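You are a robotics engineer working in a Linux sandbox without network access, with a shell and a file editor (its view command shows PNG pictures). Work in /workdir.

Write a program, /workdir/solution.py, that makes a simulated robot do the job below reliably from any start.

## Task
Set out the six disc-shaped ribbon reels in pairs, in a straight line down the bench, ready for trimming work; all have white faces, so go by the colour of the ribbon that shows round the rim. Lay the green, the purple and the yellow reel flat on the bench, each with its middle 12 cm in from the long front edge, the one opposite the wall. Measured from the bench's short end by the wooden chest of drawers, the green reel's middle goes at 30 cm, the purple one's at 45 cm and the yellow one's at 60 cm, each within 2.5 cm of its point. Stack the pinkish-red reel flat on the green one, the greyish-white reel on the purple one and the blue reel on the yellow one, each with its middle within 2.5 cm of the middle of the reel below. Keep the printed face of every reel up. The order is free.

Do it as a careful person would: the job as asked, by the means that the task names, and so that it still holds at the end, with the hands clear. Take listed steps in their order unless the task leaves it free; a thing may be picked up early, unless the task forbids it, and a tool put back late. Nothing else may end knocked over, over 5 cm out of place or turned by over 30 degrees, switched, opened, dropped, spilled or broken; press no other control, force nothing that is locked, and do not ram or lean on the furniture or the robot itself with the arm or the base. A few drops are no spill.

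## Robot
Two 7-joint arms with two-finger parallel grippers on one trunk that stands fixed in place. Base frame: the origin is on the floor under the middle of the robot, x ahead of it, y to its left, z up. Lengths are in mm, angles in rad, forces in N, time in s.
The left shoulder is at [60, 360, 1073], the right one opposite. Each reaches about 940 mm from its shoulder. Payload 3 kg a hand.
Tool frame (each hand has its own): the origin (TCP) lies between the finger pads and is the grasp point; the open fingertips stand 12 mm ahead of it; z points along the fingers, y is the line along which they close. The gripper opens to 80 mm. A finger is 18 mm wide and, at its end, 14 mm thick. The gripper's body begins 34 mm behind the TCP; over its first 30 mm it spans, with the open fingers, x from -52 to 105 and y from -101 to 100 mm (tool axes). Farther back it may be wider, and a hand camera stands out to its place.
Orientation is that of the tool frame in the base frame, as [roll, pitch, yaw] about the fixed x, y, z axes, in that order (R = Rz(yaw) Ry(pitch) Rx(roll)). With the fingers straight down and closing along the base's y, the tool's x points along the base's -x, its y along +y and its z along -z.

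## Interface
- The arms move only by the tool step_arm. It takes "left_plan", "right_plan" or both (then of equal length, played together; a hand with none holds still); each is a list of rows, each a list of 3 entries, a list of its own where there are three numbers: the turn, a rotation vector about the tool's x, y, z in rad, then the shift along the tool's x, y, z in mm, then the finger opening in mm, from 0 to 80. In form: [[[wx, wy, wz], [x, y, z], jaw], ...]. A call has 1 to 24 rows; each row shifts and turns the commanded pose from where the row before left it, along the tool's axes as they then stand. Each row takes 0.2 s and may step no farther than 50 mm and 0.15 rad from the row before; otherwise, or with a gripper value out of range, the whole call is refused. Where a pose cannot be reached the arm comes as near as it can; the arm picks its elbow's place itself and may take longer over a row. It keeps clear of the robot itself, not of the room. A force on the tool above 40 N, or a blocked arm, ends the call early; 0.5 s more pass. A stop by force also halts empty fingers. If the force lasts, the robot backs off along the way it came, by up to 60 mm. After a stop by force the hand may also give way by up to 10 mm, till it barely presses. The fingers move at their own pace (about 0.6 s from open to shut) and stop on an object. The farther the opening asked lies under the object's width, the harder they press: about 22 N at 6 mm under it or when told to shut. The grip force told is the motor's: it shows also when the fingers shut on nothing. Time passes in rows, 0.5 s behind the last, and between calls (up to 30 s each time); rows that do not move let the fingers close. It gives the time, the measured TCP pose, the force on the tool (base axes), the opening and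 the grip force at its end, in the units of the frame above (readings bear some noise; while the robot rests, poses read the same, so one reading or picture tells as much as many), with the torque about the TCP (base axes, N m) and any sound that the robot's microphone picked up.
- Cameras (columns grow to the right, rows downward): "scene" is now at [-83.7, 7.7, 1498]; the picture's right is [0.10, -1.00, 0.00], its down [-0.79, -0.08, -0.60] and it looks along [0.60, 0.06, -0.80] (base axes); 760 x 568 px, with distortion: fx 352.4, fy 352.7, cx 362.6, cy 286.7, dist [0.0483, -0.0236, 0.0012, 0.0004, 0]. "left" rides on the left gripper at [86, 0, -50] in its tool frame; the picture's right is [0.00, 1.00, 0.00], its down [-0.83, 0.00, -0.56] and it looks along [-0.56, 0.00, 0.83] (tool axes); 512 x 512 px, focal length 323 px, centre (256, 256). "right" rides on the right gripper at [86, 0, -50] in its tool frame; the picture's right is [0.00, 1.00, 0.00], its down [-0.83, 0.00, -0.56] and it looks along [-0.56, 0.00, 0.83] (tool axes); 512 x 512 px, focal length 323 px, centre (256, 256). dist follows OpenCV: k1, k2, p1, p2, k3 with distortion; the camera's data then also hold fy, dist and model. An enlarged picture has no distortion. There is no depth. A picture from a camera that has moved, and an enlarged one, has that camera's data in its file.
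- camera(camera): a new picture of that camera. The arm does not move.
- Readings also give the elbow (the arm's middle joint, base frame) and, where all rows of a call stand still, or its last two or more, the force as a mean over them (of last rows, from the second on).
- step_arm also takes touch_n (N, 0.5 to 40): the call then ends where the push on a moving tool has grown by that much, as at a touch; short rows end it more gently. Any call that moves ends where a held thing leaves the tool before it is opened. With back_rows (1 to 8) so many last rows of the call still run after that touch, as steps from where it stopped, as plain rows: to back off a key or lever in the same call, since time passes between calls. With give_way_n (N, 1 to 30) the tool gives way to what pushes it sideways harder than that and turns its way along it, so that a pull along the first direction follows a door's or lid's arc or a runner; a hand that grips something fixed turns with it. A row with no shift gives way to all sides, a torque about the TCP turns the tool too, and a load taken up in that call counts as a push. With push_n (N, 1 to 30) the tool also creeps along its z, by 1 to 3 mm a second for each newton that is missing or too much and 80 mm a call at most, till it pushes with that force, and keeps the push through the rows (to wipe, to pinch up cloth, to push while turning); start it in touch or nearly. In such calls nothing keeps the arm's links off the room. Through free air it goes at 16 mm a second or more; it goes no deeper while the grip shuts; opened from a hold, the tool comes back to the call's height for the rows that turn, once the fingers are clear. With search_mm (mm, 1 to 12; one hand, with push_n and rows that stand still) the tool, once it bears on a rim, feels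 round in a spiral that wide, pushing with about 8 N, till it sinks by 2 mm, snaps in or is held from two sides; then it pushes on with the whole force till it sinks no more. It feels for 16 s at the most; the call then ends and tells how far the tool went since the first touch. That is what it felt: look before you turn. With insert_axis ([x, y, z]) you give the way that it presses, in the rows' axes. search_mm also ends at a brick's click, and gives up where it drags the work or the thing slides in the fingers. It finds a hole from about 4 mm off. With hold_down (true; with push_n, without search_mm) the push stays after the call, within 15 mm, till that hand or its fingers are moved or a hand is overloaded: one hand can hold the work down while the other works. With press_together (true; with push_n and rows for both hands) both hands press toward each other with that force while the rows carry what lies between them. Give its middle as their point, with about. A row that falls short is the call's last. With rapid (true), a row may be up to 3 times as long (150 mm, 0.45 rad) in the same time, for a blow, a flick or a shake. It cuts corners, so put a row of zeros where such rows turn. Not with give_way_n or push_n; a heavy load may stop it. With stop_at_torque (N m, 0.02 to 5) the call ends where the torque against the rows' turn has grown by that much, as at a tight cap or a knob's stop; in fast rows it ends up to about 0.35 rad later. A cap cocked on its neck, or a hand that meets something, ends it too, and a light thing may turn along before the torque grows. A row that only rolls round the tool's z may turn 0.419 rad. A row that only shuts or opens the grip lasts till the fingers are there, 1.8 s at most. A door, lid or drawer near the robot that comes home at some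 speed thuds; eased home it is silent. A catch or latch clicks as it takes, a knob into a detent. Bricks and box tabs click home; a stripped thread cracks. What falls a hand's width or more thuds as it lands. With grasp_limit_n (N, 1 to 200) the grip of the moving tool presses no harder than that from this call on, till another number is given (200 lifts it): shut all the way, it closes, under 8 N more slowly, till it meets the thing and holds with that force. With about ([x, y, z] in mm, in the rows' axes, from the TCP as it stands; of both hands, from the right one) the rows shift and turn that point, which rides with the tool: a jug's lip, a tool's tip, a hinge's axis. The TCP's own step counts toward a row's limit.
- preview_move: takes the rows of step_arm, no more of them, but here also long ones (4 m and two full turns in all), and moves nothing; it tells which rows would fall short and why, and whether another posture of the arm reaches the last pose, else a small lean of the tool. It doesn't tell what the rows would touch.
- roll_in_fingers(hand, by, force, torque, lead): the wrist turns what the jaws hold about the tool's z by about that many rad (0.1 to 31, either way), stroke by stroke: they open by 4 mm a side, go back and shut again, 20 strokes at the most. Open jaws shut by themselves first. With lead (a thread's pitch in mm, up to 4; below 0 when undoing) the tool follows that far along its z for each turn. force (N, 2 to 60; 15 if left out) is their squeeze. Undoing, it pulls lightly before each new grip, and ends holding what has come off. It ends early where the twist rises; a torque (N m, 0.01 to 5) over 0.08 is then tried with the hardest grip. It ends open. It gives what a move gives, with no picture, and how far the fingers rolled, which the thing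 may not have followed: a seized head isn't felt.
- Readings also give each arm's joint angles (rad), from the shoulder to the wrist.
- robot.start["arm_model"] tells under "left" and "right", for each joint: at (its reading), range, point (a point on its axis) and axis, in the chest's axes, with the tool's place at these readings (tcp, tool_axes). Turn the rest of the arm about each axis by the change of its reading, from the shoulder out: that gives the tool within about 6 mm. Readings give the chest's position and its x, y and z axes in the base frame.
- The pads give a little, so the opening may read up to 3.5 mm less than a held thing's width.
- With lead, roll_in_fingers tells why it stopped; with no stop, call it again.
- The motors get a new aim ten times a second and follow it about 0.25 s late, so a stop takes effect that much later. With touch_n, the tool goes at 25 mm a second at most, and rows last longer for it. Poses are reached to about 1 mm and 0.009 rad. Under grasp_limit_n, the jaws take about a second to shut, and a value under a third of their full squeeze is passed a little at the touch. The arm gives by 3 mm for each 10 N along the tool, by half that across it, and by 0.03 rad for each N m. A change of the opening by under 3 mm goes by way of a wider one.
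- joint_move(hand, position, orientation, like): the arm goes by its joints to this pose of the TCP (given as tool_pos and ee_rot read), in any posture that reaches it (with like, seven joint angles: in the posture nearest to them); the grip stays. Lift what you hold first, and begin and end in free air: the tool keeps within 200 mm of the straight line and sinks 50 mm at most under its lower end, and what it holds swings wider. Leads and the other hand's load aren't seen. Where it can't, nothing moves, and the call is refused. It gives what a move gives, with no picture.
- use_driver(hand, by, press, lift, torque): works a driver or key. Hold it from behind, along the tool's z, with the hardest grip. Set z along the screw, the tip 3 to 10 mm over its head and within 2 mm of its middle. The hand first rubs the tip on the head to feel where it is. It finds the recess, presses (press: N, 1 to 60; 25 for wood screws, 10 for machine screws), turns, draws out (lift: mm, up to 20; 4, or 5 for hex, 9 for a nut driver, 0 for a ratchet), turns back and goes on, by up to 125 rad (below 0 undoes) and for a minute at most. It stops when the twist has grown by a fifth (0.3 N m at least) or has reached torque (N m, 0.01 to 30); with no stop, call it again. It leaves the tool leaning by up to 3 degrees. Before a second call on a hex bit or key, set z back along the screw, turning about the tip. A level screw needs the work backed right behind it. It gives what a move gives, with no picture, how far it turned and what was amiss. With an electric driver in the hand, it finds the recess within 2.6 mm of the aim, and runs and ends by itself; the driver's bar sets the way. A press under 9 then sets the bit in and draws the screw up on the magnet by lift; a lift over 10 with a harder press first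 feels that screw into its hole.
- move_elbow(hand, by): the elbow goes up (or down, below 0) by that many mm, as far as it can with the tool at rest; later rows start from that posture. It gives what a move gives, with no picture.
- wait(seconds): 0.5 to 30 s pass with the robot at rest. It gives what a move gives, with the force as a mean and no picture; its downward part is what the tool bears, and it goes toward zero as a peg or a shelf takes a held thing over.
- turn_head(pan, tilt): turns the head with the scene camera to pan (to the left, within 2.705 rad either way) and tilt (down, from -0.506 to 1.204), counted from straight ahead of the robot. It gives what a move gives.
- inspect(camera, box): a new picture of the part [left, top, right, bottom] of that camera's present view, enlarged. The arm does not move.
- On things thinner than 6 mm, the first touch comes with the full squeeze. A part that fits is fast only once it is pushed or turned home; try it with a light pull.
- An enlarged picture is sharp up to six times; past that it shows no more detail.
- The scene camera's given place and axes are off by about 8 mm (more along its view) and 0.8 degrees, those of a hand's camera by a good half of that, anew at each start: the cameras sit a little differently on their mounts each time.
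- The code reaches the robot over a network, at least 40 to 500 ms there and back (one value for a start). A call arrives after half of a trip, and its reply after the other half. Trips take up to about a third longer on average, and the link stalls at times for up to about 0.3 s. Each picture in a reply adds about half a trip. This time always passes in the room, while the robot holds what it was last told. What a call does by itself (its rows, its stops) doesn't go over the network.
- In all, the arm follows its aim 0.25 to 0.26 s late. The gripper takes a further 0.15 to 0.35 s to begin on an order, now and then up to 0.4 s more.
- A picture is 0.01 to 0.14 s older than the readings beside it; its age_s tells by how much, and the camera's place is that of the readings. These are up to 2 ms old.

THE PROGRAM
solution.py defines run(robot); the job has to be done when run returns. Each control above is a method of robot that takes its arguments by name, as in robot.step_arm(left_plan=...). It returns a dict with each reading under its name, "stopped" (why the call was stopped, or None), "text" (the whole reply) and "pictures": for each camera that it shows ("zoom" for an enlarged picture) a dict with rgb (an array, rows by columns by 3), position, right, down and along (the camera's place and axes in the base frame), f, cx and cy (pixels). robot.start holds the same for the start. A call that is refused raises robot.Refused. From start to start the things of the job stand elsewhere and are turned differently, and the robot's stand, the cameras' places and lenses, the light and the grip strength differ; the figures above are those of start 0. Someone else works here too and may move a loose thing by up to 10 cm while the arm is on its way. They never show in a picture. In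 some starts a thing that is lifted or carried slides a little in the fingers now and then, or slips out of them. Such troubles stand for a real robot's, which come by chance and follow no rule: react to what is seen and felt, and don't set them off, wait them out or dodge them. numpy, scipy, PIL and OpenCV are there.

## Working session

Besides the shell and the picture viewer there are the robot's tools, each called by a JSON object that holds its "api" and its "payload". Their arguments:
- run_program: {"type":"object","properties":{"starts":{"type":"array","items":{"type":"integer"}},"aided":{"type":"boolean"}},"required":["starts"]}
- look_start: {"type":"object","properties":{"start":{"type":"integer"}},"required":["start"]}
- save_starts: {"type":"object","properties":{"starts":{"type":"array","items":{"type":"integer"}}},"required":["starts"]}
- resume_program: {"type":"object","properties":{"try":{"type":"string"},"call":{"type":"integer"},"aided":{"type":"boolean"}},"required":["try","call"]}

Start 0 reads:
t: 0.0
left_tool_pos: [432.2, 281.5, 985.5]
left_ee_rot: [3.142, 0.0, -3.141]
left_ft_force: [-0.4, 0.2, 0.6]
left_torque: [0.01, 0.01, 0.0]
left_gripper_width: 80.0
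left_finger_force: 0.1
left_joint angles: [0.113, -0.389, 0.098, 2.716, 0.051, 0.813, 0.169]
left_elbow: [15.7, 359.7, 1395.4]
right_tool_pos: [555.5, -129.4, 999.5]
right_ee_rot: [-3.142, 0.0, -3.142]
right_ft_force: [-0.9, 0.8, 0.6]
right_torque: [0.01, -0.04, 0.0]
right_gripper_width: 80.2
right_finger_force: 0.0
right_joint angles: [0.354, 0.077, 0.082, 2.168, -0.009, 0.897, 0.442]
right_elbow: [156.5, -316.8, 1381.8]
chest position: [-0.2, 0.1, 1073.1]
chest axes: [[1.0, 0.0, 0.0], [0.0, 1.0, 0.0], [0.0, 0.0, 1.0]]
head pan, tilt: [0.096, 0.922]
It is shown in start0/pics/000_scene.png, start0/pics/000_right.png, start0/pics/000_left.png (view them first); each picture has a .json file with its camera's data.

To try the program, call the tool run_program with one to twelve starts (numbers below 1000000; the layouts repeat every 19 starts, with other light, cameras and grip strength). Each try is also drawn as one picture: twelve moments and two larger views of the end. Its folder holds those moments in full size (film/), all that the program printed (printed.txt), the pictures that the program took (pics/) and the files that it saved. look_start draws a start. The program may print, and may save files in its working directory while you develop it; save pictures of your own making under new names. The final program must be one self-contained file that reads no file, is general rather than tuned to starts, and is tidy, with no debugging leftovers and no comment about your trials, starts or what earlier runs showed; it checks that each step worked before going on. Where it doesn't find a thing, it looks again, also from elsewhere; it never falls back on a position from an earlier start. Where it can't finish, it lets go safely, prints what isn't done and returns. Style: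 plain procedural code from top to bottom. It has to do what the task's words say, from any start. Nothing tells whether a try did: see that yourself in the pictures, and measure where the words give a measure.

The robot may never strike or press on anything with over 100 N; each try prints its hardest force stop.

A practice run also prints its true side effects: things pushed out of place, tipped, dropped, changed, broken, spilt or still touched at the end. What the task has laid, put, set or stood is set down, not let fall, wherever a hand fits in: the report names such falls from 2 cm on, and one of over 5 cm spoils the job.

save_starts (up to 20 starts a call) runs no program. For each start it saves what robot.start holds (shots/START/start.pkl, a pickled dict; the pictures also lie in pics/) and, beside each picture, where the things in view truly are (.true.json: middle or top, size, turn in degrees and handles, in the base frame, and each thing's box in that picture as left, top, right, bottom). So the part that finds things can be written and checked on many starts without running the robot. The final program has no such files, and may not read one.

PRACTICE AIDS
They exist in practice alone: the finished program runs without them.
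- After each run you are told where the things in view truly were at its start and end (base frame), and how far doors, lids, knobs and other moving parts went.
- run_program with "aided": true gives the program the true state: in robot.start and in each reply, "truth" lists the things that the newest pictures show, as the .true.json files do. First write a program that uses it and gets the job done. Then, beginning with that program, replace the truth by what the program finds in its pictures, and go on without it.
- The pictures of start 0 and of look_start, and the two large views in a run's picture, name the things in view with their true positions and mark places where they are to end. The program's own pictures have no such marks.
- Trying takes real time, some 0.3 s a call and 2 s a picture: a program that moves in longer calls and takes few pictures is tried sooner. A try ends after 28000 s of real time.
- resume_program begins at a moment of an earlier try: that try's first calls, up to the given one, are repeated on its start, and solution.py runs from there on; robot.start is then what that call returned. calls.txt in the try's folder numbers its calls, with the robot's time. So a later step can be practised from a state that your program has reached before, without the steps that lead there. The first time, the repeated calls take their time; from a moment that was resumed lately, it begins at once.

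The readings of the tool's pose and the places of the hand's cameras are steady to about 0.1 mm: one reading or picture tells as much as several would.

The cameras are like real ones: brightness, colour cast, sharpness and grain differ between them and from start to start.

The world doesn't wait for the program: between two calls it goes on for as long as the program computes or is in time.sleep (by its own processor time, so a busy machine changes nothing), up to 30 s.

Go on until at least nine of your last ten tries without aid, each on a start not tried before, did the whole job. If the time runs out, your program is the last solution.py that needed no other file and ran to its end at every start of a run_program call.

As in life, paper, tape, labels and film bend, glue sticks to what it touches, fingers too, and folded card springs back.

```bash
cd /workdir; ls -laR . | head -50; cat start0/pics/*.json; nproc; free -g; python3 -c "import cv2, scipy, numpy; print(cv2.__version__, scipy.__version__, numpy.__version__)"
```

```text
.:
total 16
drwxr-xr-x  4 agent agent 4096 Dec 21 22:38 .
drwxr-xr-x 22 root  root  4096 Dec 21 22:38 ..
drwxr-xr-x  2 agent agent 4096 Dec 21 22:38 pics
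drwxr-xr-x  3 agent agent 4096 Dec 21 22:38 start0

./pics:
total 8
drwxr-xr-x 2 agent agent 4096 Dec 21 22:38 .
drwxr-xr-x 4 agent agent 4096 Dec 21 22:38 ..

./start0:
total 12
drwxr-xr-x 3 agent agent 4096 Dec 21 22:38 .
drwxr-xr-x 4 agent agent 4096 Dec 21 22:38 ..
drwxr-xr-x 2 agent agent 4096 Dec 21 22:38 pics

./start0/pics:
total 1124
drwxr-xr-x 2 agent agent   4096 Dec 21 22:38 .
drwxr-xr-x 3 agent agent   4096 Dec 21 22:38 ..
-rw-r--r-- 1 agent agent    195 Jan  1  1970 000_left.json
-rw-r--r-- 1 agent agent 286240 Jan  1  1970 000_left.png
-rw-r--r-- 1 agent agent    193 Jan  1  1970 000_right.json
-rw-r--r-- 1 agent agent 317755 Jan  1  1970 000_right.png
-rw-r--r-- 1 agent agent    271 Jan  1  1970 000_scene.json
-rw-r--r-- 1 agent agent 520596 Jan  1  1970 000_scene.png
{"position": [346.4, 280.6, 1035.7], "right": [-0.0009, 1.0, -0.0008], "down": [0.8267, 0.0012, 0.5627], "along": [0.5627, -0.0002, -0.8267], "f": 322.6, "cx": 256.0, "cy": 256.0, "age_s": 0.098}{"position": [468.7, -130.7, 1049.9], "right": [-0.0009, 1.0, -0.0006], "down": [0.8265, 0.0011, 0.5629], "along": [0.5629, -0.0, -0.8265], "f": 322.6, "cx": 256.0, "cy": 256.0, "age_s": 0.099}{"position": [-83.7, 7.7, 1498.0], "right": [0.0957, -0.9954, 0.0], "down": [-0.793, -0.0762, -0.6045], "along": [0.6017, 0.0579, -0.7966], "f": 352.4, "cx": 362.6, "cy": 286.7, "fy": 352.7, "dist": [0.0483, -0.0236, 0.0012, 0.0004, 0], "model": "radial", "age_s": 0.115}2
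               total        used        free      shared  buff/cache   available
Mem:               3           0           3           0           0           3
Swap:              0           0           0
4.12.0 1.16.1 2.3.5
```

View /workdir/start0/pics/000_scene.png

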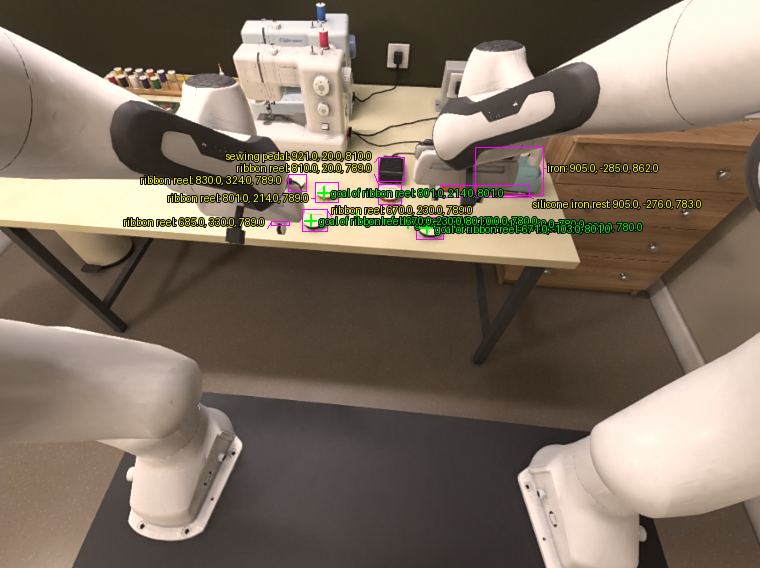

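View /workdir/start0/pics/000_right.png

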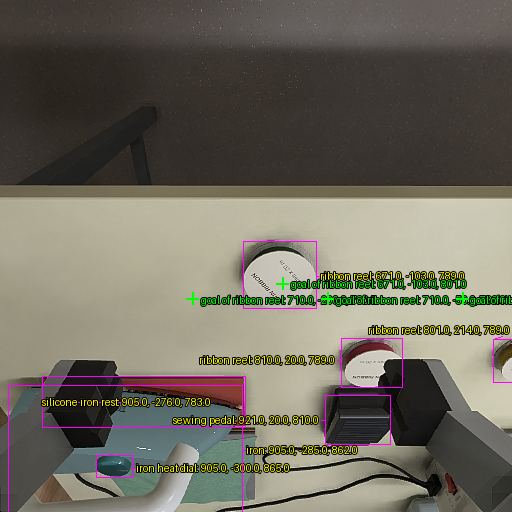

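View /workdir/start0/pics/000_left.png

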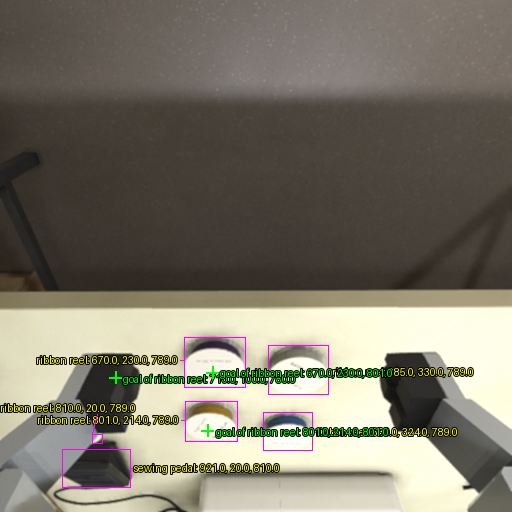

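{"api": "save_starts", "payload": {"starts": [0,1,2,3,4,5,6,7,8,9,10,11,12,13,14,15,16,17,18]}}

```text
shots/0: start.pkl, pics/000_scene.true.json, pics/000_right.true.json, pics/000_left.true.json
shots/1: start.pkl, pics/000_scene.true.json, pics/000_right.true.json, pics/000_left.true.json
shots/2: start.pkl, pics/000_scene.true.json, pics/000_right.true.json, pics/000_left.true.json
shots/3: start.pkl, pics/000_scene.true.json, pics/000_right.true.json, pics/000_left.true.json
shots/4: start.pkl, pics/000_scene.true.json, pics/000_right.true.json, pics/000_left.true.json
shots/5: start.pkl, pics/000_scene.true.json, pics/000_right.true.json, pics/000_left.true.json
shots/6: start.pkl, pics/000_scene.true.json, pics/000_right.true.json, pics/000_left.true.json
shots/7: start.pkl, pics/000_scene.true.json, pics/000_right.true.json, pics/000_left.true.json
shots/8: start.pkl, pics/000_scene.true.json, pics/000_right.true.json, pics/000_left.true.json
shots/9: start.pkl, pics/000_scene.true.json, pics/000_right.true.json, pics/000_left.true.json
shots/10: start.pkl, pics/000_scene.true.json, pics/000_right.true.json, pics/000_left.true.json
shots/11: start.pkl, pics/000_scene.true.json, pics/000_right.true.json, pics/000_left.true.json
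shots/12: start.pkl, pics/000_scene.true.json, pics/000_right.true.json, pics/000_left.true.json
shots/13: start.pkl, pics/000_scene.true.json, pics/000_right.true.json, pics/000_left.true.json
shots/14: start.pkl, pics/000_scene.true.json, pics/000_right.true.json, pics/000_left.true.json
shots/15: start.pkl, pics/000_scene.true.json, pics/000_right.true.json, pics/000_left.true.json
shots/16: start.pkl, pics/000_scene.true.json, pics/000_right.true.json, pics/000_left.true.json
shots/17: start.pkl, pics/000_scene.true.json, pics/000_right.true.json, pics/000_left.true.json
shots/18: start.pkl, pics/000_scene.true.json, pics/000_right.true.json, pics/000_left.true.json
```

```bash
cd /workdir; ls shots/0 shots/0/pics; cat shots/0/pics/000_scene.true.json; echo; python3 -c "
import pickle
d=pickle.load(open('shots/0/start.pkl','rb'))
for k,v in d.items():
    if k=='pictures':
        for c,p in v.items(): print(c,{a:(b if a!='rgb' else b.shape) for a,b in p.items()})
    else: print(k,repr(v))
"
```

```text
shots/0:
pics
start.pkl

shots/0/pics:
000_left.json
000_left.png
000_left.true.json
000_right.json
000_right.png
000_right.true.json
000_scene.json
000_scene.png
000_scene.true.json
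{"time_s": 0.0, "things": [{"name": "ribbon reel", "centre": [671.0, -103.0, 789.0], "size": [72.0, 72.0, 18.0], "yaw": -142.0, "tilt": 0, "foot_top_z": [780.0, 798.0], "box": [416, 217, 443, 239]}, {"name": "bench front strip", "top": [720.0, 400.0, 780.0], "size": [1700.0, 240.0], "yaw": -90.0}, {"name": "ribbon reel", "centre": [670.0, 230.0, 789.0], "size": [72.0, 72.0, 18.0], "yaw": -90.0, "tilt": 0, "foot_top_z": [780.0, 798.0], "box": [302, 209, 327, 231]}, {"name": "ribbon reel", "centre": [801.0, 214.0, 789.0], "size": [72.0, 72.0, 18.0], "yaw": -28.0, "tilt": 0, "foot_top_z": [780.0, 798.0], "box": [315, 182, 338, 202]}, {"name": "ribbon reel", "centre": [810.0, 20.0, 789.0], "size": [72.0, 72.0, 18.0], "yaw": -90.0, "tilt": 0, "foot_top_z": [780.0, 798.0], "box": [378, 184, 401, 204]}, {"name": "ribbon reel", "centre": [685.0, 330.0, 789.0], "size": [72.0, 72.0, 18.0], "yaw": 52.0, "tilt": 0, "foot_top_z": [780.0, 798.0], "box": [271, 221, 289, 225]}, {"name": "ribbon reel", "centre": [830.0, 324.0, 789.0], "size": [72.0, 72.0, 18.0], "yaw": 86.0, "tilt": 0, "foot_top_z": [780.0, 798.0], "box": [288, 174, 306, 191]}, {"name": "iron heat dial", "centre": [905.0, -300.0, 865.0], "handles": [[905.0, -300.0, 866.0]], "moves": "turns", "axis": [0.0, 0.0, -1.0], "pivot": [905.0, -300.0, 860.0], "now": 0.0, "shut_open": [0.0, 270.0]}, {"name": "iron", "centre": [905.0, -285.0, 862.0], "size": [280.0, 115.0, 151.0], "yaw": -90.0, "tilt": 0, "foot_top_z": [786.0, 937.0], "handles": [[905.0, -295.0, 915.0]], "box": [475, 147, 543, 195]}, {"name": "silicone iron rest", "centre": [905.0, -276.0, 783.0], "size": [268.0, 120.0, 6.0], "yaw": -90.0, "tilt": 0, "foot_top_z": [780.0, 786.0], "box": [440, 185, 529, 197]}, {"name": "sewing pedal", "centre": [921.0, 20.0, 810.0],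 "handles": [[895.0, 20.0, 821.0]], "moves": "turns", "axis": [0.0, -1.0, 0.0], "pivot": [980.0, 20.0, 798.0], "now": -0.0, "shut_open": [0.0, 10.0], "box": [378, 157, 404, 181]}]}
stopped None
text 't: 0.0\nleft_tool_pos: [432.2, 281.5, 985.5]\nleft_ee_rot: [3.142, 0.0, -3.141]\nleft_ft_force: [-0.4, 0.2, 0.6]\nleft_torque: [0.01, 0.01, 0.0]\nleft_gripper_width: 80.0\nleft_finger_force: 0.1\nleft_joint angles: [0.113, -0.389, 0.098, 2.716, 0.051, 0.813, 0.169]\nleft_elbow: [15.7, 359.7, 1395.4]\nright_tool_pos: [555.5, -129.4, 999.5]\nright_ee_rot: [-3.142, 0.0, -3.142]\nright_ft_force: [-0.9, 0.8, 0.6]\nright_torque: [0.01, -0.04, 0.0]\nright_gripper_width: 80.2\nright_finger_force: 0.0\nright_joint angles: [0.354, 0.077, 0.082, 2.168, -0.009, 0.897, 0.442]\nright_elbow: [156.5, -316.8, 1381.8]\nchest position: [-0.2, 0.1, 1073.1]\nchest axes: [[1.0, 0.0, 0.0], [0.0, 1.0, 0.0], [0.0, 0.0, 1.0]]\nhead pan, tilt: [0.096, 0.922]'
t 0.0
left_tool_pos [432.2, 281.5, 985.5]
left_ee_rot [3.142, 0.0, -3.141]
left_ft_force [-0.4, 0.2, 0.6]
left_torque [0.01, 0.01, 0.0]
left_gripper_width 80.0
left_finger_force 0.1
left_joint angles [0.113, -0.389, 0.098, 2.716, 0.051, 0.813, 0.169]
left_elbow [15.7, 359.7, 1395.4]
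right_tool_pos [555.5, -129.4, 999.5]
right_ee_rot [-3.142, 0.0, -3.142]
right_ft_force [-0.9, 0.8, 0.6]
right_torque [0.01, -0.04, 0.0]
right_gripper_width 80.2
right_finger_force 0.0
right_joint angles [0.354, 0.077, 0.082, 2.168, -0.009, 0.897, 0.442]
right_elbow [156.5, -316.8, 1381.8]
chest position [-0.2, 0.1, 1073.1]
chest axes [[1.0, 0.0, 0.0], [0.0, 1.0, 0.0], [0.0, 0.0, 1.0]]
head pan, tilt [0.096, 0.922]
scene {'position': array([ -83.7,    7.7, 1498. ]), 'right': array([ 0.0957, -0.9954,  0.    ]), 'down': array([-0.793 , -0.0762, -0.6045]), 'along': array([ 0.6017,  0.0579, -0.7966]), 'f': 352.4, 'cx': 362.6, 'cy': 286.7, 'fy': 352.7, 'dist': array([ 0.0483, -0.0236,  0.0012,  0.0004,  0.    ]), 'model': 'radial', 'age_s': 0.115, 'rgb': (568, 760, 3)}
right {'position': array([ 468.7, -130.7, 1049.9]), 'right': array([-9.e-04,  1.e+00, -6.e-04]), 'down': array([0.8265, 0.0011, 0.5629]), 'along': array([ 0.5629, -0.    , -0.8265]), 'f': 322.6, 'cx': 256.0, 'cy': 256.0, 'age_s': 0.099, 'rgb': (512, 512, 3)}
left {'position': array([ 346.4,  280.6, 1035.7]), 'right': array([-9.e-04,  1.e+00, -8.e-04]), 'down': array([0.8267, 0.0012, 0.5627]), 'along': array([ 5.627e-01, -2.000e-04, -8.267e-01]), 'f': 322.6, 'cx': 256.0, 'cy': 256.0, 'age_s': 0.098, 'rgb': (512, 512, 3)}
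arm_model {'left': {'at': [0.11432, -0.38886, 0.09756, 2.71643, 0.05096, 0.8128, 0.16965], 'range': [[-2.86234, 2.86234], [-1.72788, 1.72788], [-2.86234, 2.86234], [0.10472, 3.03687], [-2.86234, 2.86234], [-0.57596, 3.12414], [-3.64774, 2.07694]], 'point': [[60.0, 360.0, 0.0], [60.0, 360.0, 0.0], [-59.0, 373.7, 292.4], [15.6, 357.0, 323.5], [345.6, 296.2, 119.4], [345.6, 296.2, 119.4], [432.3, 281.4, 12.4]], 'axis': [[0.0, 0.0, -1.0], [0.114, 0.9935, 0.0], [0.3766, -0.0432, -0.9254], [0.2031, 0.9785, 0.0369], [-0.7159, 0.1226, 0.6874], [0.1688, 0.9856, 0.0], [-0.0001, 0.0, 1.0]], 'slides': [False, False, False, False, False, False, False], 'tcp': [432.3, 281.4, -87.6], 'tool_axes': [[-1.0, -0.0001, -0.0001], [-0.0001, 1.0, 0.0], [0.0001, 0.0, -1.0]]}, 'right': {'at': [0.3536, 0.07767, 0.0829, 2.16718, -0.0082, 0.89692, 0.44122], 'range': [[-2.86234, 2.86234], [-1.72788, 1.72788], [-2.86234, 2.86234], [0.10472, 3.03687], [-2.86234, 2.86234], [-0.57596, 3.12414], [-3.64774, 2.07694]], 'point': [[60.0, -360.0, 0.0], [60.0, -360.0, 0.0], [83.0, -351.5, 315.0], [157.5, -316.7, 308.7], [475.7, -167.2, 133.5], [475.7, -167.2, 133.5], [555.3, -129.6, 26.5]], 'axis': [[0.0, 0.0, 1.0], [-0.3463, 0.9381, 0.0], [0.0728, 0.0269, 0.997], [-0.4225, 0.9063, 0.0064], [0.7066, 0.3338, -0.624], [-0.4271, 0.9042, 0.0], [0.0001, 0.0001, -1.0]], 'slides': [False, False, False, False, False, False, False], 'tcp': [555.3, -129.6, -73.5], 'tool_axes': [[-1.0, -0.0001, -0.0001], [-0.0001, 1.0, 0.0001], [0.0001, 0.0001, -1.0]]}}
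```

```bash
cd /workdir; python3 -c "
import pickle, json
for s in range(19):
    d=pickle.load(open(f'shots/{s}/start.pkl','rb'))
    print('==',s,d['left_tool_pos'],d['right_tool_pos'],d['head pan, tilt'],d['pictures']['scene']['position'],d['pictures']['scene']['f'],d['pictures']['scene']['rgb'].shape, d['chest position'], d['pictures']['left']['f'])
    seen={}
    for c in ['scene','left','right']:
        for t in json.load(open(f'shots/{s}/pics/000_{c}.true.json'))['things']:
            seen[(t['name'],tuple(t.get('centre',t.get('top'))))]=t
    for k,t in sorted(seen.items()):
        print('   ',k,t.get('size'),t.get('yaw'),t.get('tilt'))
"
python3 -c "
from PIL import Image
for k in range(0,19,6):
    W=Image.new('RGB',(760*2,568*3))
    for i in range(6):
        if k+i<19: W.paste(Image.open(f'/workdir/shots/{k+i}/pics/000_scene.png'),(760*(i%2),568*(i//2)))
    W.save(f'/tmp/m{k}.png')
"
```

```text
== 0 [432.2, 281.5, 985.5] [555.5, -129.4, 999.5] [0.096, 0.922] [ -83.7    7.7 1498. ] 352.4 (568, 760, 3) [-0.2, 0.1, 1073.1] 322.6
    ('bench front strip', (720.0, 400.0, 780.0)) [1700.0, 240.0] -90.0 None
    ('iron', (905.0, -285.0, 862.0)) [280.0, 115.0, 151.0] -90.0 0
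    ('iron heat dial', (905.0, -300.0, 865.0)) None None None
    ('ribbon reel', (670.0, 230.0, 789.0)) [72.0, 72.0, 18.0] -90.0 0
    ('ribbon reel', (671.0, -103.0, 789.0)) [72.0, 72.0, 18.0] -142.0 0
    ('ribbon reel', (685.0, 330.0, 789.0)) [72.0, 72.0, 18.0] 52.0 0
    ('ribbon reel', (801.0, 214.0, 789.0)) [72.0, 72.0, 18.0] -28.0 0
    ('ribbon reel', (810.0, 20.0, 789.0)) [72.0, 72.0, 18.0] -90.0 0
    ('ribbon reel', (830.0, 324.0, 789.0)) [72.0, 72.0, 18.0] 86.0 0
    ('sewing pedal', (921.0, 20.0, 810.0)) None None None
    ('silicone iron rest', (905.0, -276.0, 783.0)) [268.0, 120.0, 6.0] -90.0 0
== 1 [563.7, 279.8, 986.9] [634.4, -159.8, 1073.8] [-0.099, 0.567] [ -66.3   -9.6 1530.1] 331.3 (568, 760, 3) [-0.0, 0.0, 1073.1] 322.6
    ('bench front strip', (770.0, 400.0, 780.0)) [1700.0, 240.0] -90.0 None
    ('iron', (955.0, -285.0, 862.0)) [280.0, 115.0, 151.0] -90.0 0
    ('iron heat dial', (955.0, -300.0, 865.0)) None None None
    ('ribbon reel', (707.0, -269.0, 789.0)) [72.0, 72.0, 18.0] -150.0 0
    ('ribbon reel', (720.0, 230.0, 789.0)) [72.0, 72.0, 18.0] -90.0 0
    ('ribbon reel', (745.0, 354.0, 789.0)) [72.0, 72.0, 18.0] -81.0 0
    ('ribbon reel', (860.0, 20.0, 789.0)) [72.0, 72.0, 18.0] -90.0 0
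    ('ribbon reel', (860.0, 200.0, 789.0)) [72.0, 72.0, 18.0] -90.0 0
    ('ribbon reel', (882.0, 314.0, 789.0)) [72.0, 72.0, 18.0] -94.0 0
    ('silicone iron rest', (955.0, -276.0, 783.0)) [268.0, 120.0, 6.0] -90.0 0
== 2 [517.8, 368.6, 1022.5] [563.6, -110.7, 1013.3] [-0.103, 0.899] [ -82.3   -8.4 1500. ] 328.7 (568, 760, 3) [0.0, -0.1, 1073.1] 322.6
    ('bench front strip', (720.0, 450.0, 780.0)) [1700.0, 240.0] -90.0 None
    ('iron', (905.0, -235.0, 862.0)) [280.0, 115.0, 151.0] -90.0 0
    ('iron heat dial', (905.0, -250.0, 865.0)) None None None
    ('ribbon reel', (665.0, -84.0, 789.0)) [72.0, 72.0, 18.0] 49.0 0
    ('ribbon reel', (670.0, 280.0, 789.0)) [72.0, 72.0, 18.0] -90.0 0
    ('ribbon reel', (702.0, 407.0, 789.0)) [72.0, 72.0, 18.0] 79.0 0
    ('ribbon reel', (789.0, 234.0, 789.0)) [72.0, 72.0, 18.0] 177.0 0
    ('ribbon reel', (803.0, -16.0, 789.0)) [72.0, 72.0, 18.0] 98.0 0
    ('ribbon reel', (810.0, 380.0, 789.0)) [72.0, 72.0, 18.0] -90.0 0
    ('sewing pedal', (921.0, 70.0, 810.0)) None None None
    ('silicone iron rest', (905.0, -226.0, 783.0)) [268.0, 120.0, 6.0] -90.0 0
== 3 [518.7, 352.2, 1065.2] [515.9, -149.2, 982.5] [-0.033, 0.661] [ -69.4   -3.1 1520.9] 396.0 (568, 760, 3) [0.1, 0.0, 1073.0] 322.6
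    ('bench front strip', (670.0, 450.0, 780.0)) [1700.0, 240.0] -90.0 None
    ('front machine stitch dial', (946.0, 292.0, 1010.0)) None None None
    ('front machine stitch length dial', (946.0, 292.0, 944.0)) None None None
    ('iron', (855.0, -235.0, 862.0)) [280.0, 115.0, 151.0] -90.0 0
    ('iron heat dial', (855.0, -250.0, 865.0)) None None None
    ('ribbon reel', (603.0, 297.0, 789.0)) [72.0, 72.0, 18.0] -89.0 0
    ('ribbon reel', (630.0, 400.0, 789.0)) [72.0, 72.0, 18.0] -90.0 0
    ('ribbon reel', (633.0, -331.0, 789.0)) [72.0, 72.0, 18.0] 156.0 0
    ('ribbon reel', (749.0, 252.0, 789.0)) [72.0, 72.0, 18.0] 166.0 0
    ('ribbon reel', (749.0, 362.0, 789.0)) [72.0, 72.0, 18.0] -138.0 0
    ('ribbon reel', (760.0, 70.0, 789.0)) [72.0, 72.0, 18.0] -90.0 0
    ('silicone iron rest', (855.0, -226.0, 783.0)) [268.0, 120.0, 6.0] -90.0 0
== 4 [546.2, 319.4, 1025.6] [495.4, -189.2, 1006.4] [-0.047, 0.702] [ -71.2   -4.3 1517.2] 371.4 (568, 760, 3) [0.0, -0.0, 1072.9] 322.6
    ('bench front strip', (720.0, 400.0, 780.0)) [1700.0, 240.0] -90.0 None
    ('iron heat dial', (905.0, -300.0, 865.0)) None None None
    ('ribbon reel', (669.0, -362.0, 789.0)) [72.0, 72.0, 18.0] -96.0 0
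    ('ribbon reel', (679.0, 249.0, 789.0)) [72.0, 72.0, 18.0] -152.0 0
    ('ribbon reel', (688.0, 394.0, 789.0)) [72.0, 72.0, 18.0] -135.0 0
    ('ribbon reel', (797.0, 362.0, 789.0)) [72.0, 72.0, 18.0] 173.0 0
    ('ribbon reel', (810.0, 20.0, 789.0)) [72.0, 72.0, 18.0] -90.0 0
    ('ribbon reel', (810.0, 200.0, 789.0)) [72.0, 72.0, 18.0] -90.0 0
== 5 [587.0, 279.0, 1005.3] [520.0, -95.5, 986.2] [0.119, 0.915] [ -83.4    9.6 1498.7] 370.7 (568, 760, 3) [0.1, -0.0, 1073.2] 322.6
    ('bench front strip', (720.0, 400.0, 780.0)) [1700.0, 240.0] -90.0 None
    ('front machine reverse lever', (995.0, 242.0, 890.0)) None None None
    ('front machine stitch dial', (996.0, 242.0, 1010.0)) None None None
    ('front machine stitch length dial', (996.0, 242.0, 944.0)) None None None
    ('ribbon reel', (677.0, 242.0, 789.0)) [72.0, 72.0, 18.0] -17.0 0
    ('ribbon reel', (680.0, 350.0, 789.0)) [72.0, 72.0, 18.0] -90.0 0
    ('ribbon reel', (686.0, -116.0, 789.0)) [72.0, 72.0, 18.0] 87.0 0
    ('ribbon reel', (789.0, 333.0, 789.0)) [72.0, 72.0, 18.0] 132.0 0
    ('ribbon reel', (797.0, 213.0, 789.0)) [72.0, 72.0, 18.0] -176.0 0
    ('ribbon reel', (808.0, 73.0, 789.0)) [72.0, 72.0, 18.0] -18.0 0
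== 6 [520.3, 330.4, 983.8] [533.1, -200.4, 1038.1] [-0.026, 0.815] [ -76.8   -2.3 1507.1] 407.9 (568, 760, 3) [0.1, 0.0, 1073.1] 322.6
    ('bench front strip', (720.0, 400.0, 780.0)) [1700.0, 240.0] -90.0 None
    ('iron', (905.0, -285.0, 862.0)) [280.0, 115.0, 151.0] -90.0 0
    ('iron heat dial', (905.0, -300.0, 865.0)) None None None
    ('ribbon reel', (668.0, 346.0, 789.0)) [72.0, 72.0, 18.0] 17.0 0
    ('ribbon reel', (670.0, 230.0, 789.0)) [72.0, 72.0, 18.0] -90.0 0
    ('ribbon reel', (689.0, -256.0, 789.0)) [72.0, 72.0, 18.0] -66.0 0
    ('ribbon reel', (789.0, 200.0, 789.0)) [72.0, 72.0, 18.0] -48.0 0
    ('ribbon reel', (794.0, 315.0, 789.0)) [72.0, 72.0, 18.0] 171.0 0
    ('ribbon reel', (812.0, 70.0, 789.0)) [72.0, 72.0, 18.0] 90.0 0
== 7 [650.6, 244.9, 1007.5] [619.1, -174.5, 1004.2] [-0.044, 0.517] [ -64.4   -4.4 1535.1] 332.2 (568, 760, 3) [-0.0, 0.1, 1073.2] 322.6
    ('bench front strip', (770.0, 350.0, 780.0)) [1700.0, 240.0] -90.0 None
    ('foot control', (980.0, -30.0, 791.0)) [76.0, 124.0, 22.0] -90.0 0
    ('front machine reverse lever', (1045.0, 192.0, 890.0)) None None None
    ('front machine stitch dial', (1046.0, 192.0, 1010.0)) None None None
    ('front machine stitch length dial', (1046.0, 192.0, 944.0)) None None None
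    ('iron', (955.0, -335.0, 862.0)) [280.0, 115.0, 151.0] -90.0 0
    ('iron heat dial', (955.0, -350.0, 865.0)) None None None
    ('ribbon reel', (720.0, 180.0, 789.0)) [72.0, 72.0, 18.0] -90.0 0
    ('ribbon reel', (729.0, -173.0, 789.0)) [72.0, 72.0, 18.0] 116.0 0
    ('ribbon reel', (737.0, 286.0, 789.0)) [72.0, 72.0, 18.0] -45.0 0
    ('ribbon reel', (860.0, -30.0, 789.0)) [72.0, 72.0, 18.0] -90.0 0
    ('ribbon reel', (870.0, 140.0, 789.0)) [72.0, 72.0, 18.0] 11.0 0
    ('ribbon reel', (882.0, 268.0, 789.0)) [72.0, 72.0, 18.0] 67.0 0
    ('sewing pedal', (971.0, -30.0, 810.0)) None None None
    ('silicone iron rest', (955.0, -326.0, 783.0)) [268.0, 120.0, 6.0] -90.0 0
== 8 [571.3, 284.0, 1084.4] [662.1, -135.8, 1050.9] [0.061, 0.764] [ -74.3    5.4 1511.5] 311.0 (568, 760, 3) [0.1, -0.1, 1073.1] 322.6
    ('bench front strip', (720.0, 400.0, 780.0)) [1700.0, 240.0] -90.0 None
    ('foot control', (930.0, 20.0, 791.0)) [76.0, 124.0, 22.0] -90.0 0
    ('front machine stitch dial', (996.0, 242.0, 1010.0)) None None None
    ('front machine stitch length dial', (996.0, 242.0, 944.0)) None None None
    ('iron', (905.0, -285.0, 862.0)) [280.0, 115.0, 151.0] -90.0 0
    ('iron heat dial', (905.0, -300.0, 865.0)) None None None
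    ('ribbon reel', (658.0, 245.0, 789.0)) [72.0, 72.0, 18.0] 21.0 0
    ('ribbon reel', (666.0, -347.0, 789.0)) [72.0, 72.0, 18.0] -12.0 0
    ('ribbon reel', (684.0, 368.0, 789.0)) [72.0, 72.0, 18.0] 63.0 0
    ('ribbon reel', (810.0, 20.0, 789.0)) [72.0, 72.0, 18.0] -90.0 0
    ('ribbon reel', (810.0, 200.0, 789.0)) [72.0, 72.0, 18.0] -90.0 0
    ('ribbon reel', (830.0, 354.0, 789.0)) [72.0, 72.0, 18.0] -139.0 0
    ('sewing pedal', (921.0, 20.0, 810.0)) None None None
    ('silicone iron rest', (905.0, -276.0, 783.0)) [268.0, 120.0, 6.0] -90.0 0
== 9 [502.8, 319.8, 1014.0] [567.1, -167.7, 1040.7] [-0.073, 0.908] [ -82.7   -5.9 1499.1] 343.4 (568, 760, 3) [0.1, -0.1, 1073.1] 322.6
    ('bench front strip', (720.0, 400.0, 780.0)) [1700.0, 240.0] -90.0 None
    ('iron', (905.0, -285.0, 862.0)) [280.0, 115.0, 151.0] -90.0 0
    ('iron heat dial', (905.0, -300.0, 865.0)) None None None
    ('ribbon reel', (651.0, 237.0, 789.0)) [72.0, 72.0, 18.0] 174.0 0
    ('ribbon reel', (661.0, -85.0, 789.0)) [72.0, 72.0, 18.0] -10.0 0
    ('ribbon reel', (680.0, 350.0, 789.0)) [72.0, 72.0, 18.0] -90.0 0
    ('ribbon reel', (785.0, 346.0, 789.0)) [72.0, 72.0, 18.0] 90.0 0
    ('ribbon reel', (800.0, 62.0, 789.0)) [72.0, 72.0, 18.0] 96.0 0
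    ('ribbon reel', (810.0, 200.0, 789.0)) [72.0, 72.0, 18.0] -90.0 0
    ('silicone iron rest', (905.0, -276.0, 783.0)) [268.0, 120.0, 6.0] -90.0 0
== 10 [583.3, 267.7, 1021.8] [377.9, -634.1, 1040.6] [-0.262, 0.747] [ -76.3  -23.4 1513.1] 332.0 (568, 760, 3) [-0.1, 0.2, 1073.1] 322.6
    ('bench front strip', (770.0, 350.0, 780.0)) [1700.0, 240.0] -90.0 None
    ('ribbon reel', (717.0, 280.0, 789.0)) [72.0, 72.0, 18.0] -95.0 0
    ('ribbon reel', (720.0, 180.0, 789.0)) [72.0, 72.0, 18.0] -90.0 0
    ('ribbon reel', (737.0, -295.0, 789.0)) [72.0, 72.0, 18.0] -161.0 0
    ('ribbon reel', (837.0, 164.0, 789.0)) [72.0, 72.0, 18.0] 110.0 0
    ('ribbon reel', (860.0, -30.0, 789.0)) [72.0, 72.0, 18.0] -90.0 0
    ('ribbon reel', (881.0, 268.0, 789.0)) [72.0, 72.0, 18.0] -165.0 0
== 11 [501.0, 266.8, 1028.9] [556.7, -182.5, 1053.0] [-0.155, 0.784] [ -76.2  -13.7 1509.7] 371.0 (568, 760, 3) [0.1, 0.1, 1073.2] 322.6
    ('bench front strip', (770.0, 400.0, 780.0)) [1700.0, 240.0] -90.0 None
    ('ribbon reel', (720.0, 230.0, 789.0)) [72.0, 72.0, 18.0] -90.0 0
    ('ribbon reel', (753.0, -429.0, 789.0)) [72.0, 72.0, 18.0] -70.0 0
    ('ribbon reel', (753.0, 337.0, 789.0)) [72.0, 72.0, 18.0] -22.0 0
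    ('ribbon reel', (859.0, 186.0, 789.0)) [72.0, 72.0, 18.0] 19.0 0
    ('ribbon reel', (860.0, 20.0, 789.0)) [72.0, 72.0, 18.0] -90.0 0
    ('ribbon reel', (894.0, 341.0, 789.0)) [72.0, 72.0, 18.0] -48.0 0
== 12 [622.0, 251.2, 976.7] [520.9, -191.3, 1009.2] [-0.297, 0.817] [ -80.8  -25.4 1506.8] 311.1 (568, 760, 3) [-0.1, 0.1, 1073.0] 322.6
    ('bench front strip', (670.0, 350.0, 780.0)) [1700.0, 240.0] -90.0 None
    ('bent tweezers', (1018.0, 324.0, 865.0)) [128.0, 4.0, 9.0] 62.0 2
    ('front machine handwheel', (1016.0, 122.0, 1000.0)) None None None
    ('front machine reverse lever', (945.0, 192.0, 890.0)) None None None
    ('front machine stitch dial', (946.0, 192.0, 1010.0)) None None None
    ('front machine stitch length dial', (946.0, 192.0, 944.0)) None None None
    ('iron heat dial', (855.0, -350.0, 865.0)) None None None
    ('ribbon reel', (620.0, 180.0, 789.0)) [72.0, 72.0, 18.0] -90.0 0
    ('ribbon reel', (632.0, -279.0, 789.0)) [72.0, 72.0, 18.0] -142.0 0
    ('ribbon reel', (655.0, 295.0, 789.0)) [72.0, 72.0, 18.0] -53.0 0
    ('ribbon reel', (741.0, 161.0, 789.0)) [72.0, 72.0, 18.0] -87.0 0
    ('ribbon reel', (743.0, -109.0, 789.0)) [72.0, 72.0, 18.0] 90.0 0
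    ('ribbon reel', (774.0, 269.0, 789.0)) [72.0, 72.0, 18.0] 81.0 0
    ('sewing machine', (1007.0, 298.0, 949.0)) [355.0, 150.0, 338.0] -90.0 0
    ('sewing pedal', (871.0, -30.0, 810.0)) None None None
    ('tweezers leg', (1008.0, 314.0, 865.0)) None None None
== 13 [510.2, 273.5, 987.8] [529.8, -251.2, 1009.0] [-0.002, 0.822] [-7.7300e+01 -2.0000e-01  1.5064e+03] 316.9 (568, 760, 3) [0.0, -0.0, 1073.1] 322.6
    ('bench front strip', (770.0, 350.0, 780.0)) [1700.0, 240.0] -90.0 None
    ('ribbon reel', (717.0, -281.0, 789.0)) [72.0, 72.0, 18.0] -145.0 0
    ('ribbon reel', (730.0, 300.0, 789.0)) [72.0, 72.0, 18.0] -90.0 0
    ('ribbon reel', (736.0, 167.0, 789.0)) [72.0, 72.0, 18.0] 89.0 0
    ('ribbon reel', (837.0, 268.0, 789.0)) [72.0, 72.0, 18.0] -108.0 0
    ('ribbon reel', (860.0, -1.0, 789.0)) [72.0, 72.0, 18.0] 70.0 0
    ('ribbon reel', (860.0, 150.0, 789.0)) [72.0, 72.0, 18.0] -90.0 0
== 14 [512.2, 318.2, 1003.4] [588.4, -229.3, 1021.9] [0.098, 0.845] [ -79.     8.3 1504.4] 379.3 (568, 760, 3) [0.1, 0.1, 1072.8] 322.6
    ('bench front strip', (720.0, 400.0, 780.0)) [1700.0, 240.0] -90.0 None
    ('iron', (905.0, -285.0, 862.0)) [280.0, 115.0, 151.0] -90.0 0
    ('iron heat dial', (905.0, -300.0, 865.0)) None None None
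    ('ribbon reel', (666.0, 338.0, 789.0)) [72.0, 72.0, 18.0] 20.0 0
    ('ribbon reel', (690.0, -232.0, 789.0)) [72.0, 72.0, 18.0] 121.0 0
    ('ribbon reel', (701.0, 225.0, 789.0)) [72.0, 72.0, 18.0] 134.0 0
    ('ribbon reel', (775.0, 342.0, 789.0)) [72.0, 72.0, 18.0] -168.0 0
    ('ribbon reel', (810.0, 20.0, 789.0)) [72.0, 72.0, 18.0] -90.0 0
    ('ribbon reel', (810.0, 200.0, 789.0)) [72.0, 72.0, 18.0] -90.0 0
    ('silicone iron rest', (905.0, -276.0, 783.0)) [268.0, 120.0, 6.0] -90.0 0
== 15 [506.7, 286.0, 1014.9] [523.1, -188.0, 1000.4] [0.105, 0.855] [ -79.6    8.9 1503.6] 374.4 (568, 760, 3) [0.0, 0.0, 1073.0] 322.6
    ('bench front strip', (670.0, 400.0, 780.0)) [1700.0, 240.0] -90.0 None
    ('front machine stitch dial', (946.0, 242.0, 1010.0)) None None None
    ('front machine stitch length dial', (946.0, 242.0, 944.0)) None None None
    ('iron', (855.0, -285.0, 862.0)) [280.0, 115.0, 151.0] -90.0 0
    ('iron heat dial', (855.0, -300.0, 865.0)) None None None
    ('ribbon reel', (620.0, 230.0, 789.0)) [72.0, 72.0, 18.0] -90.0 0
    ('ribbon reel', (638.0, -161.0, 789.0)) [72.0, 72.0, 18.0] 33.0 0
    ('ribbon reel', (649.0, 350.0, 789.0)) [72.0, 72.0, 18.0] 128.0 0
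    ('ribbon reel', (725.0, 205.0, 789.0)) [72.0, 72.0, 18.0] -163.0 0
    ('ribbon reel', (755.0, -38.0, 789.0)) [72.0, 72.0, 18.0] 23.0 0
    ('ribbon reel', (760.0, 330.0, 789.0)) [72.0, 72.0, 18.0] -90.0 0
    ('sewing pedal', (871.0, 20.0, 810.0)) None None None
    ('silicone iron rest', (855.0, -276.0, 783.0)) [268.0, 120.0, 6.0] -90.0 0
== 16 [458.0, 285.2, 1001.7] [520.3, -117.9, 1076.8] [0.037, 0.791] [ -75.7    3.2 1509.1] 340.1 (568, 760, 3) [0.1, -0.0, 1072.9] 322.6
    ('bench front strip', (770.0, 450.0, 780.0)) [1700.0, 240.0] -90.0 None
    ('ribbon reel', (745.0, 420.0, 789.0)) [72.0, 72.0, 18.0] 90.0 0
    ('ribbon reel', (750.0, 266.0, 789.0)) [72.0, 72.0, 18.0] 129.0 0
    ('ribbon reel', (789.0, -235.0, 789.0)) [72.0, 72.0, 18.0] 17.0 0
    ('ribbon reel', (860.0, 250.0, 789.0)) [72.0, 72.0, 18.0] -90.0 0
    ('ribbon reel', (860.0, 380.0, 789.0)) [72.0, 72.0, 18.0] -90.0 0
    ('ribbon reel', (861.0, 1.0, 789.0)) [72.0, 72.0, 18.0] -6.0 0
== 17 [499.5, 314.1, 1050.4] [556.3, -128.1, 996.8] [-0.007, 0.665] [-6.9500e+01 -7.0000e-01  1.5206e+03] 352.9 (568, 760, 3) [0.0, 0.2, 1072.9] 322.6
    ('bench front strip', (670.0, 450.0, 780.0)) [1700.0, 240.0] -90.0 None
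    ('foot control', (880.0, 70.0, 791.0)) [76.0, 124.0, 22.0] -90.0 0
    ('front machine stitch dial', (946.0, 292.0, 1010.0)) None None None
    ('iron', (855.0, -235.0, 862.0)) [280.0, 115.0, 151.0] -90.0 0
    ('iron heat dial', (855.0, -250.0, 865.0)) None None None
    ('ribbon reel', (620.0, 280.0, 789.0)) [72.0, 72.0, 18.0] -90.0 0
    ('ribbon reel', (643.0, -207.0, 789.0)) [72.0, 72.0, 18.0] -150.0 0
    ('ribbon reel', (645.0, 391.0, 789.0)) [72.0, 72.0, 18.0] 44.0 0
    ('ribbon reel', (758.0, 129.0, 789.0)) [72.0, 72.0, 18.0] 172.0 0
    ('ribbon reel', (760.0, 380.0, 789.0)) [72.0, 72.0, 18.0] -90.0 0
    ('ribbon reel', (778.0, 232.0, 789.0)) [72.0, 72.0, 18.0] 106.0 0
    ('sewing pedal', (871.0, 70.0, 810.0)) None None None
    ('silicone iron rest', (855.0, -226.0, 783.0)) [268.0, 120.0, 6.0] -90.0 0
== 18 [596.4, 319.7, 1012.1] [492.2, -211.3, 1027.2] [-0.15, 0.586] [ -67.7  -14.6 1528.1] 385.2 (568, 760, 3) [-0.0, 0.0, 1073.1] 322.6
    ('bench front strip', (720.0, 400.0, 780.0)) [1700.0, 240.0] -90.0 None
    ('front machine reverse lever', (995.0, 242.0, 890.0)) None None None
    ('front machine stitch dial', (996.0, 242.0, 1010.0)) None None None
    ('front machine stitch length dial', (996.0, 242.0, 944.0)) None None None
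    ('ribbon reel', (662.0, 213.0, 789.0)) [72.0, 72.0, 18.0] -161.0 0
    ('ribbon reel', (686.0, -413.0, 789.0)) [72.0, 72.0, 18.0] -168.0 0
    ('ribbon reel', (686.0, 336.0, 789.0)) [72.0, 72.0, 18.0] 85.0 0
    ('ribbon reel', (810.0, 20.0, 789.0)) [72.0, 72.0, 18.0] -90.0 0
    ('ribbon reel', (826.0, 326.0, 789.0)) [72.0, 72.0, 18.0] 161.0 0
    ('ribbon reel', (835.0, 182.0, 789.0)) [72.0, 72.0, 18.0] -95.0 0
```

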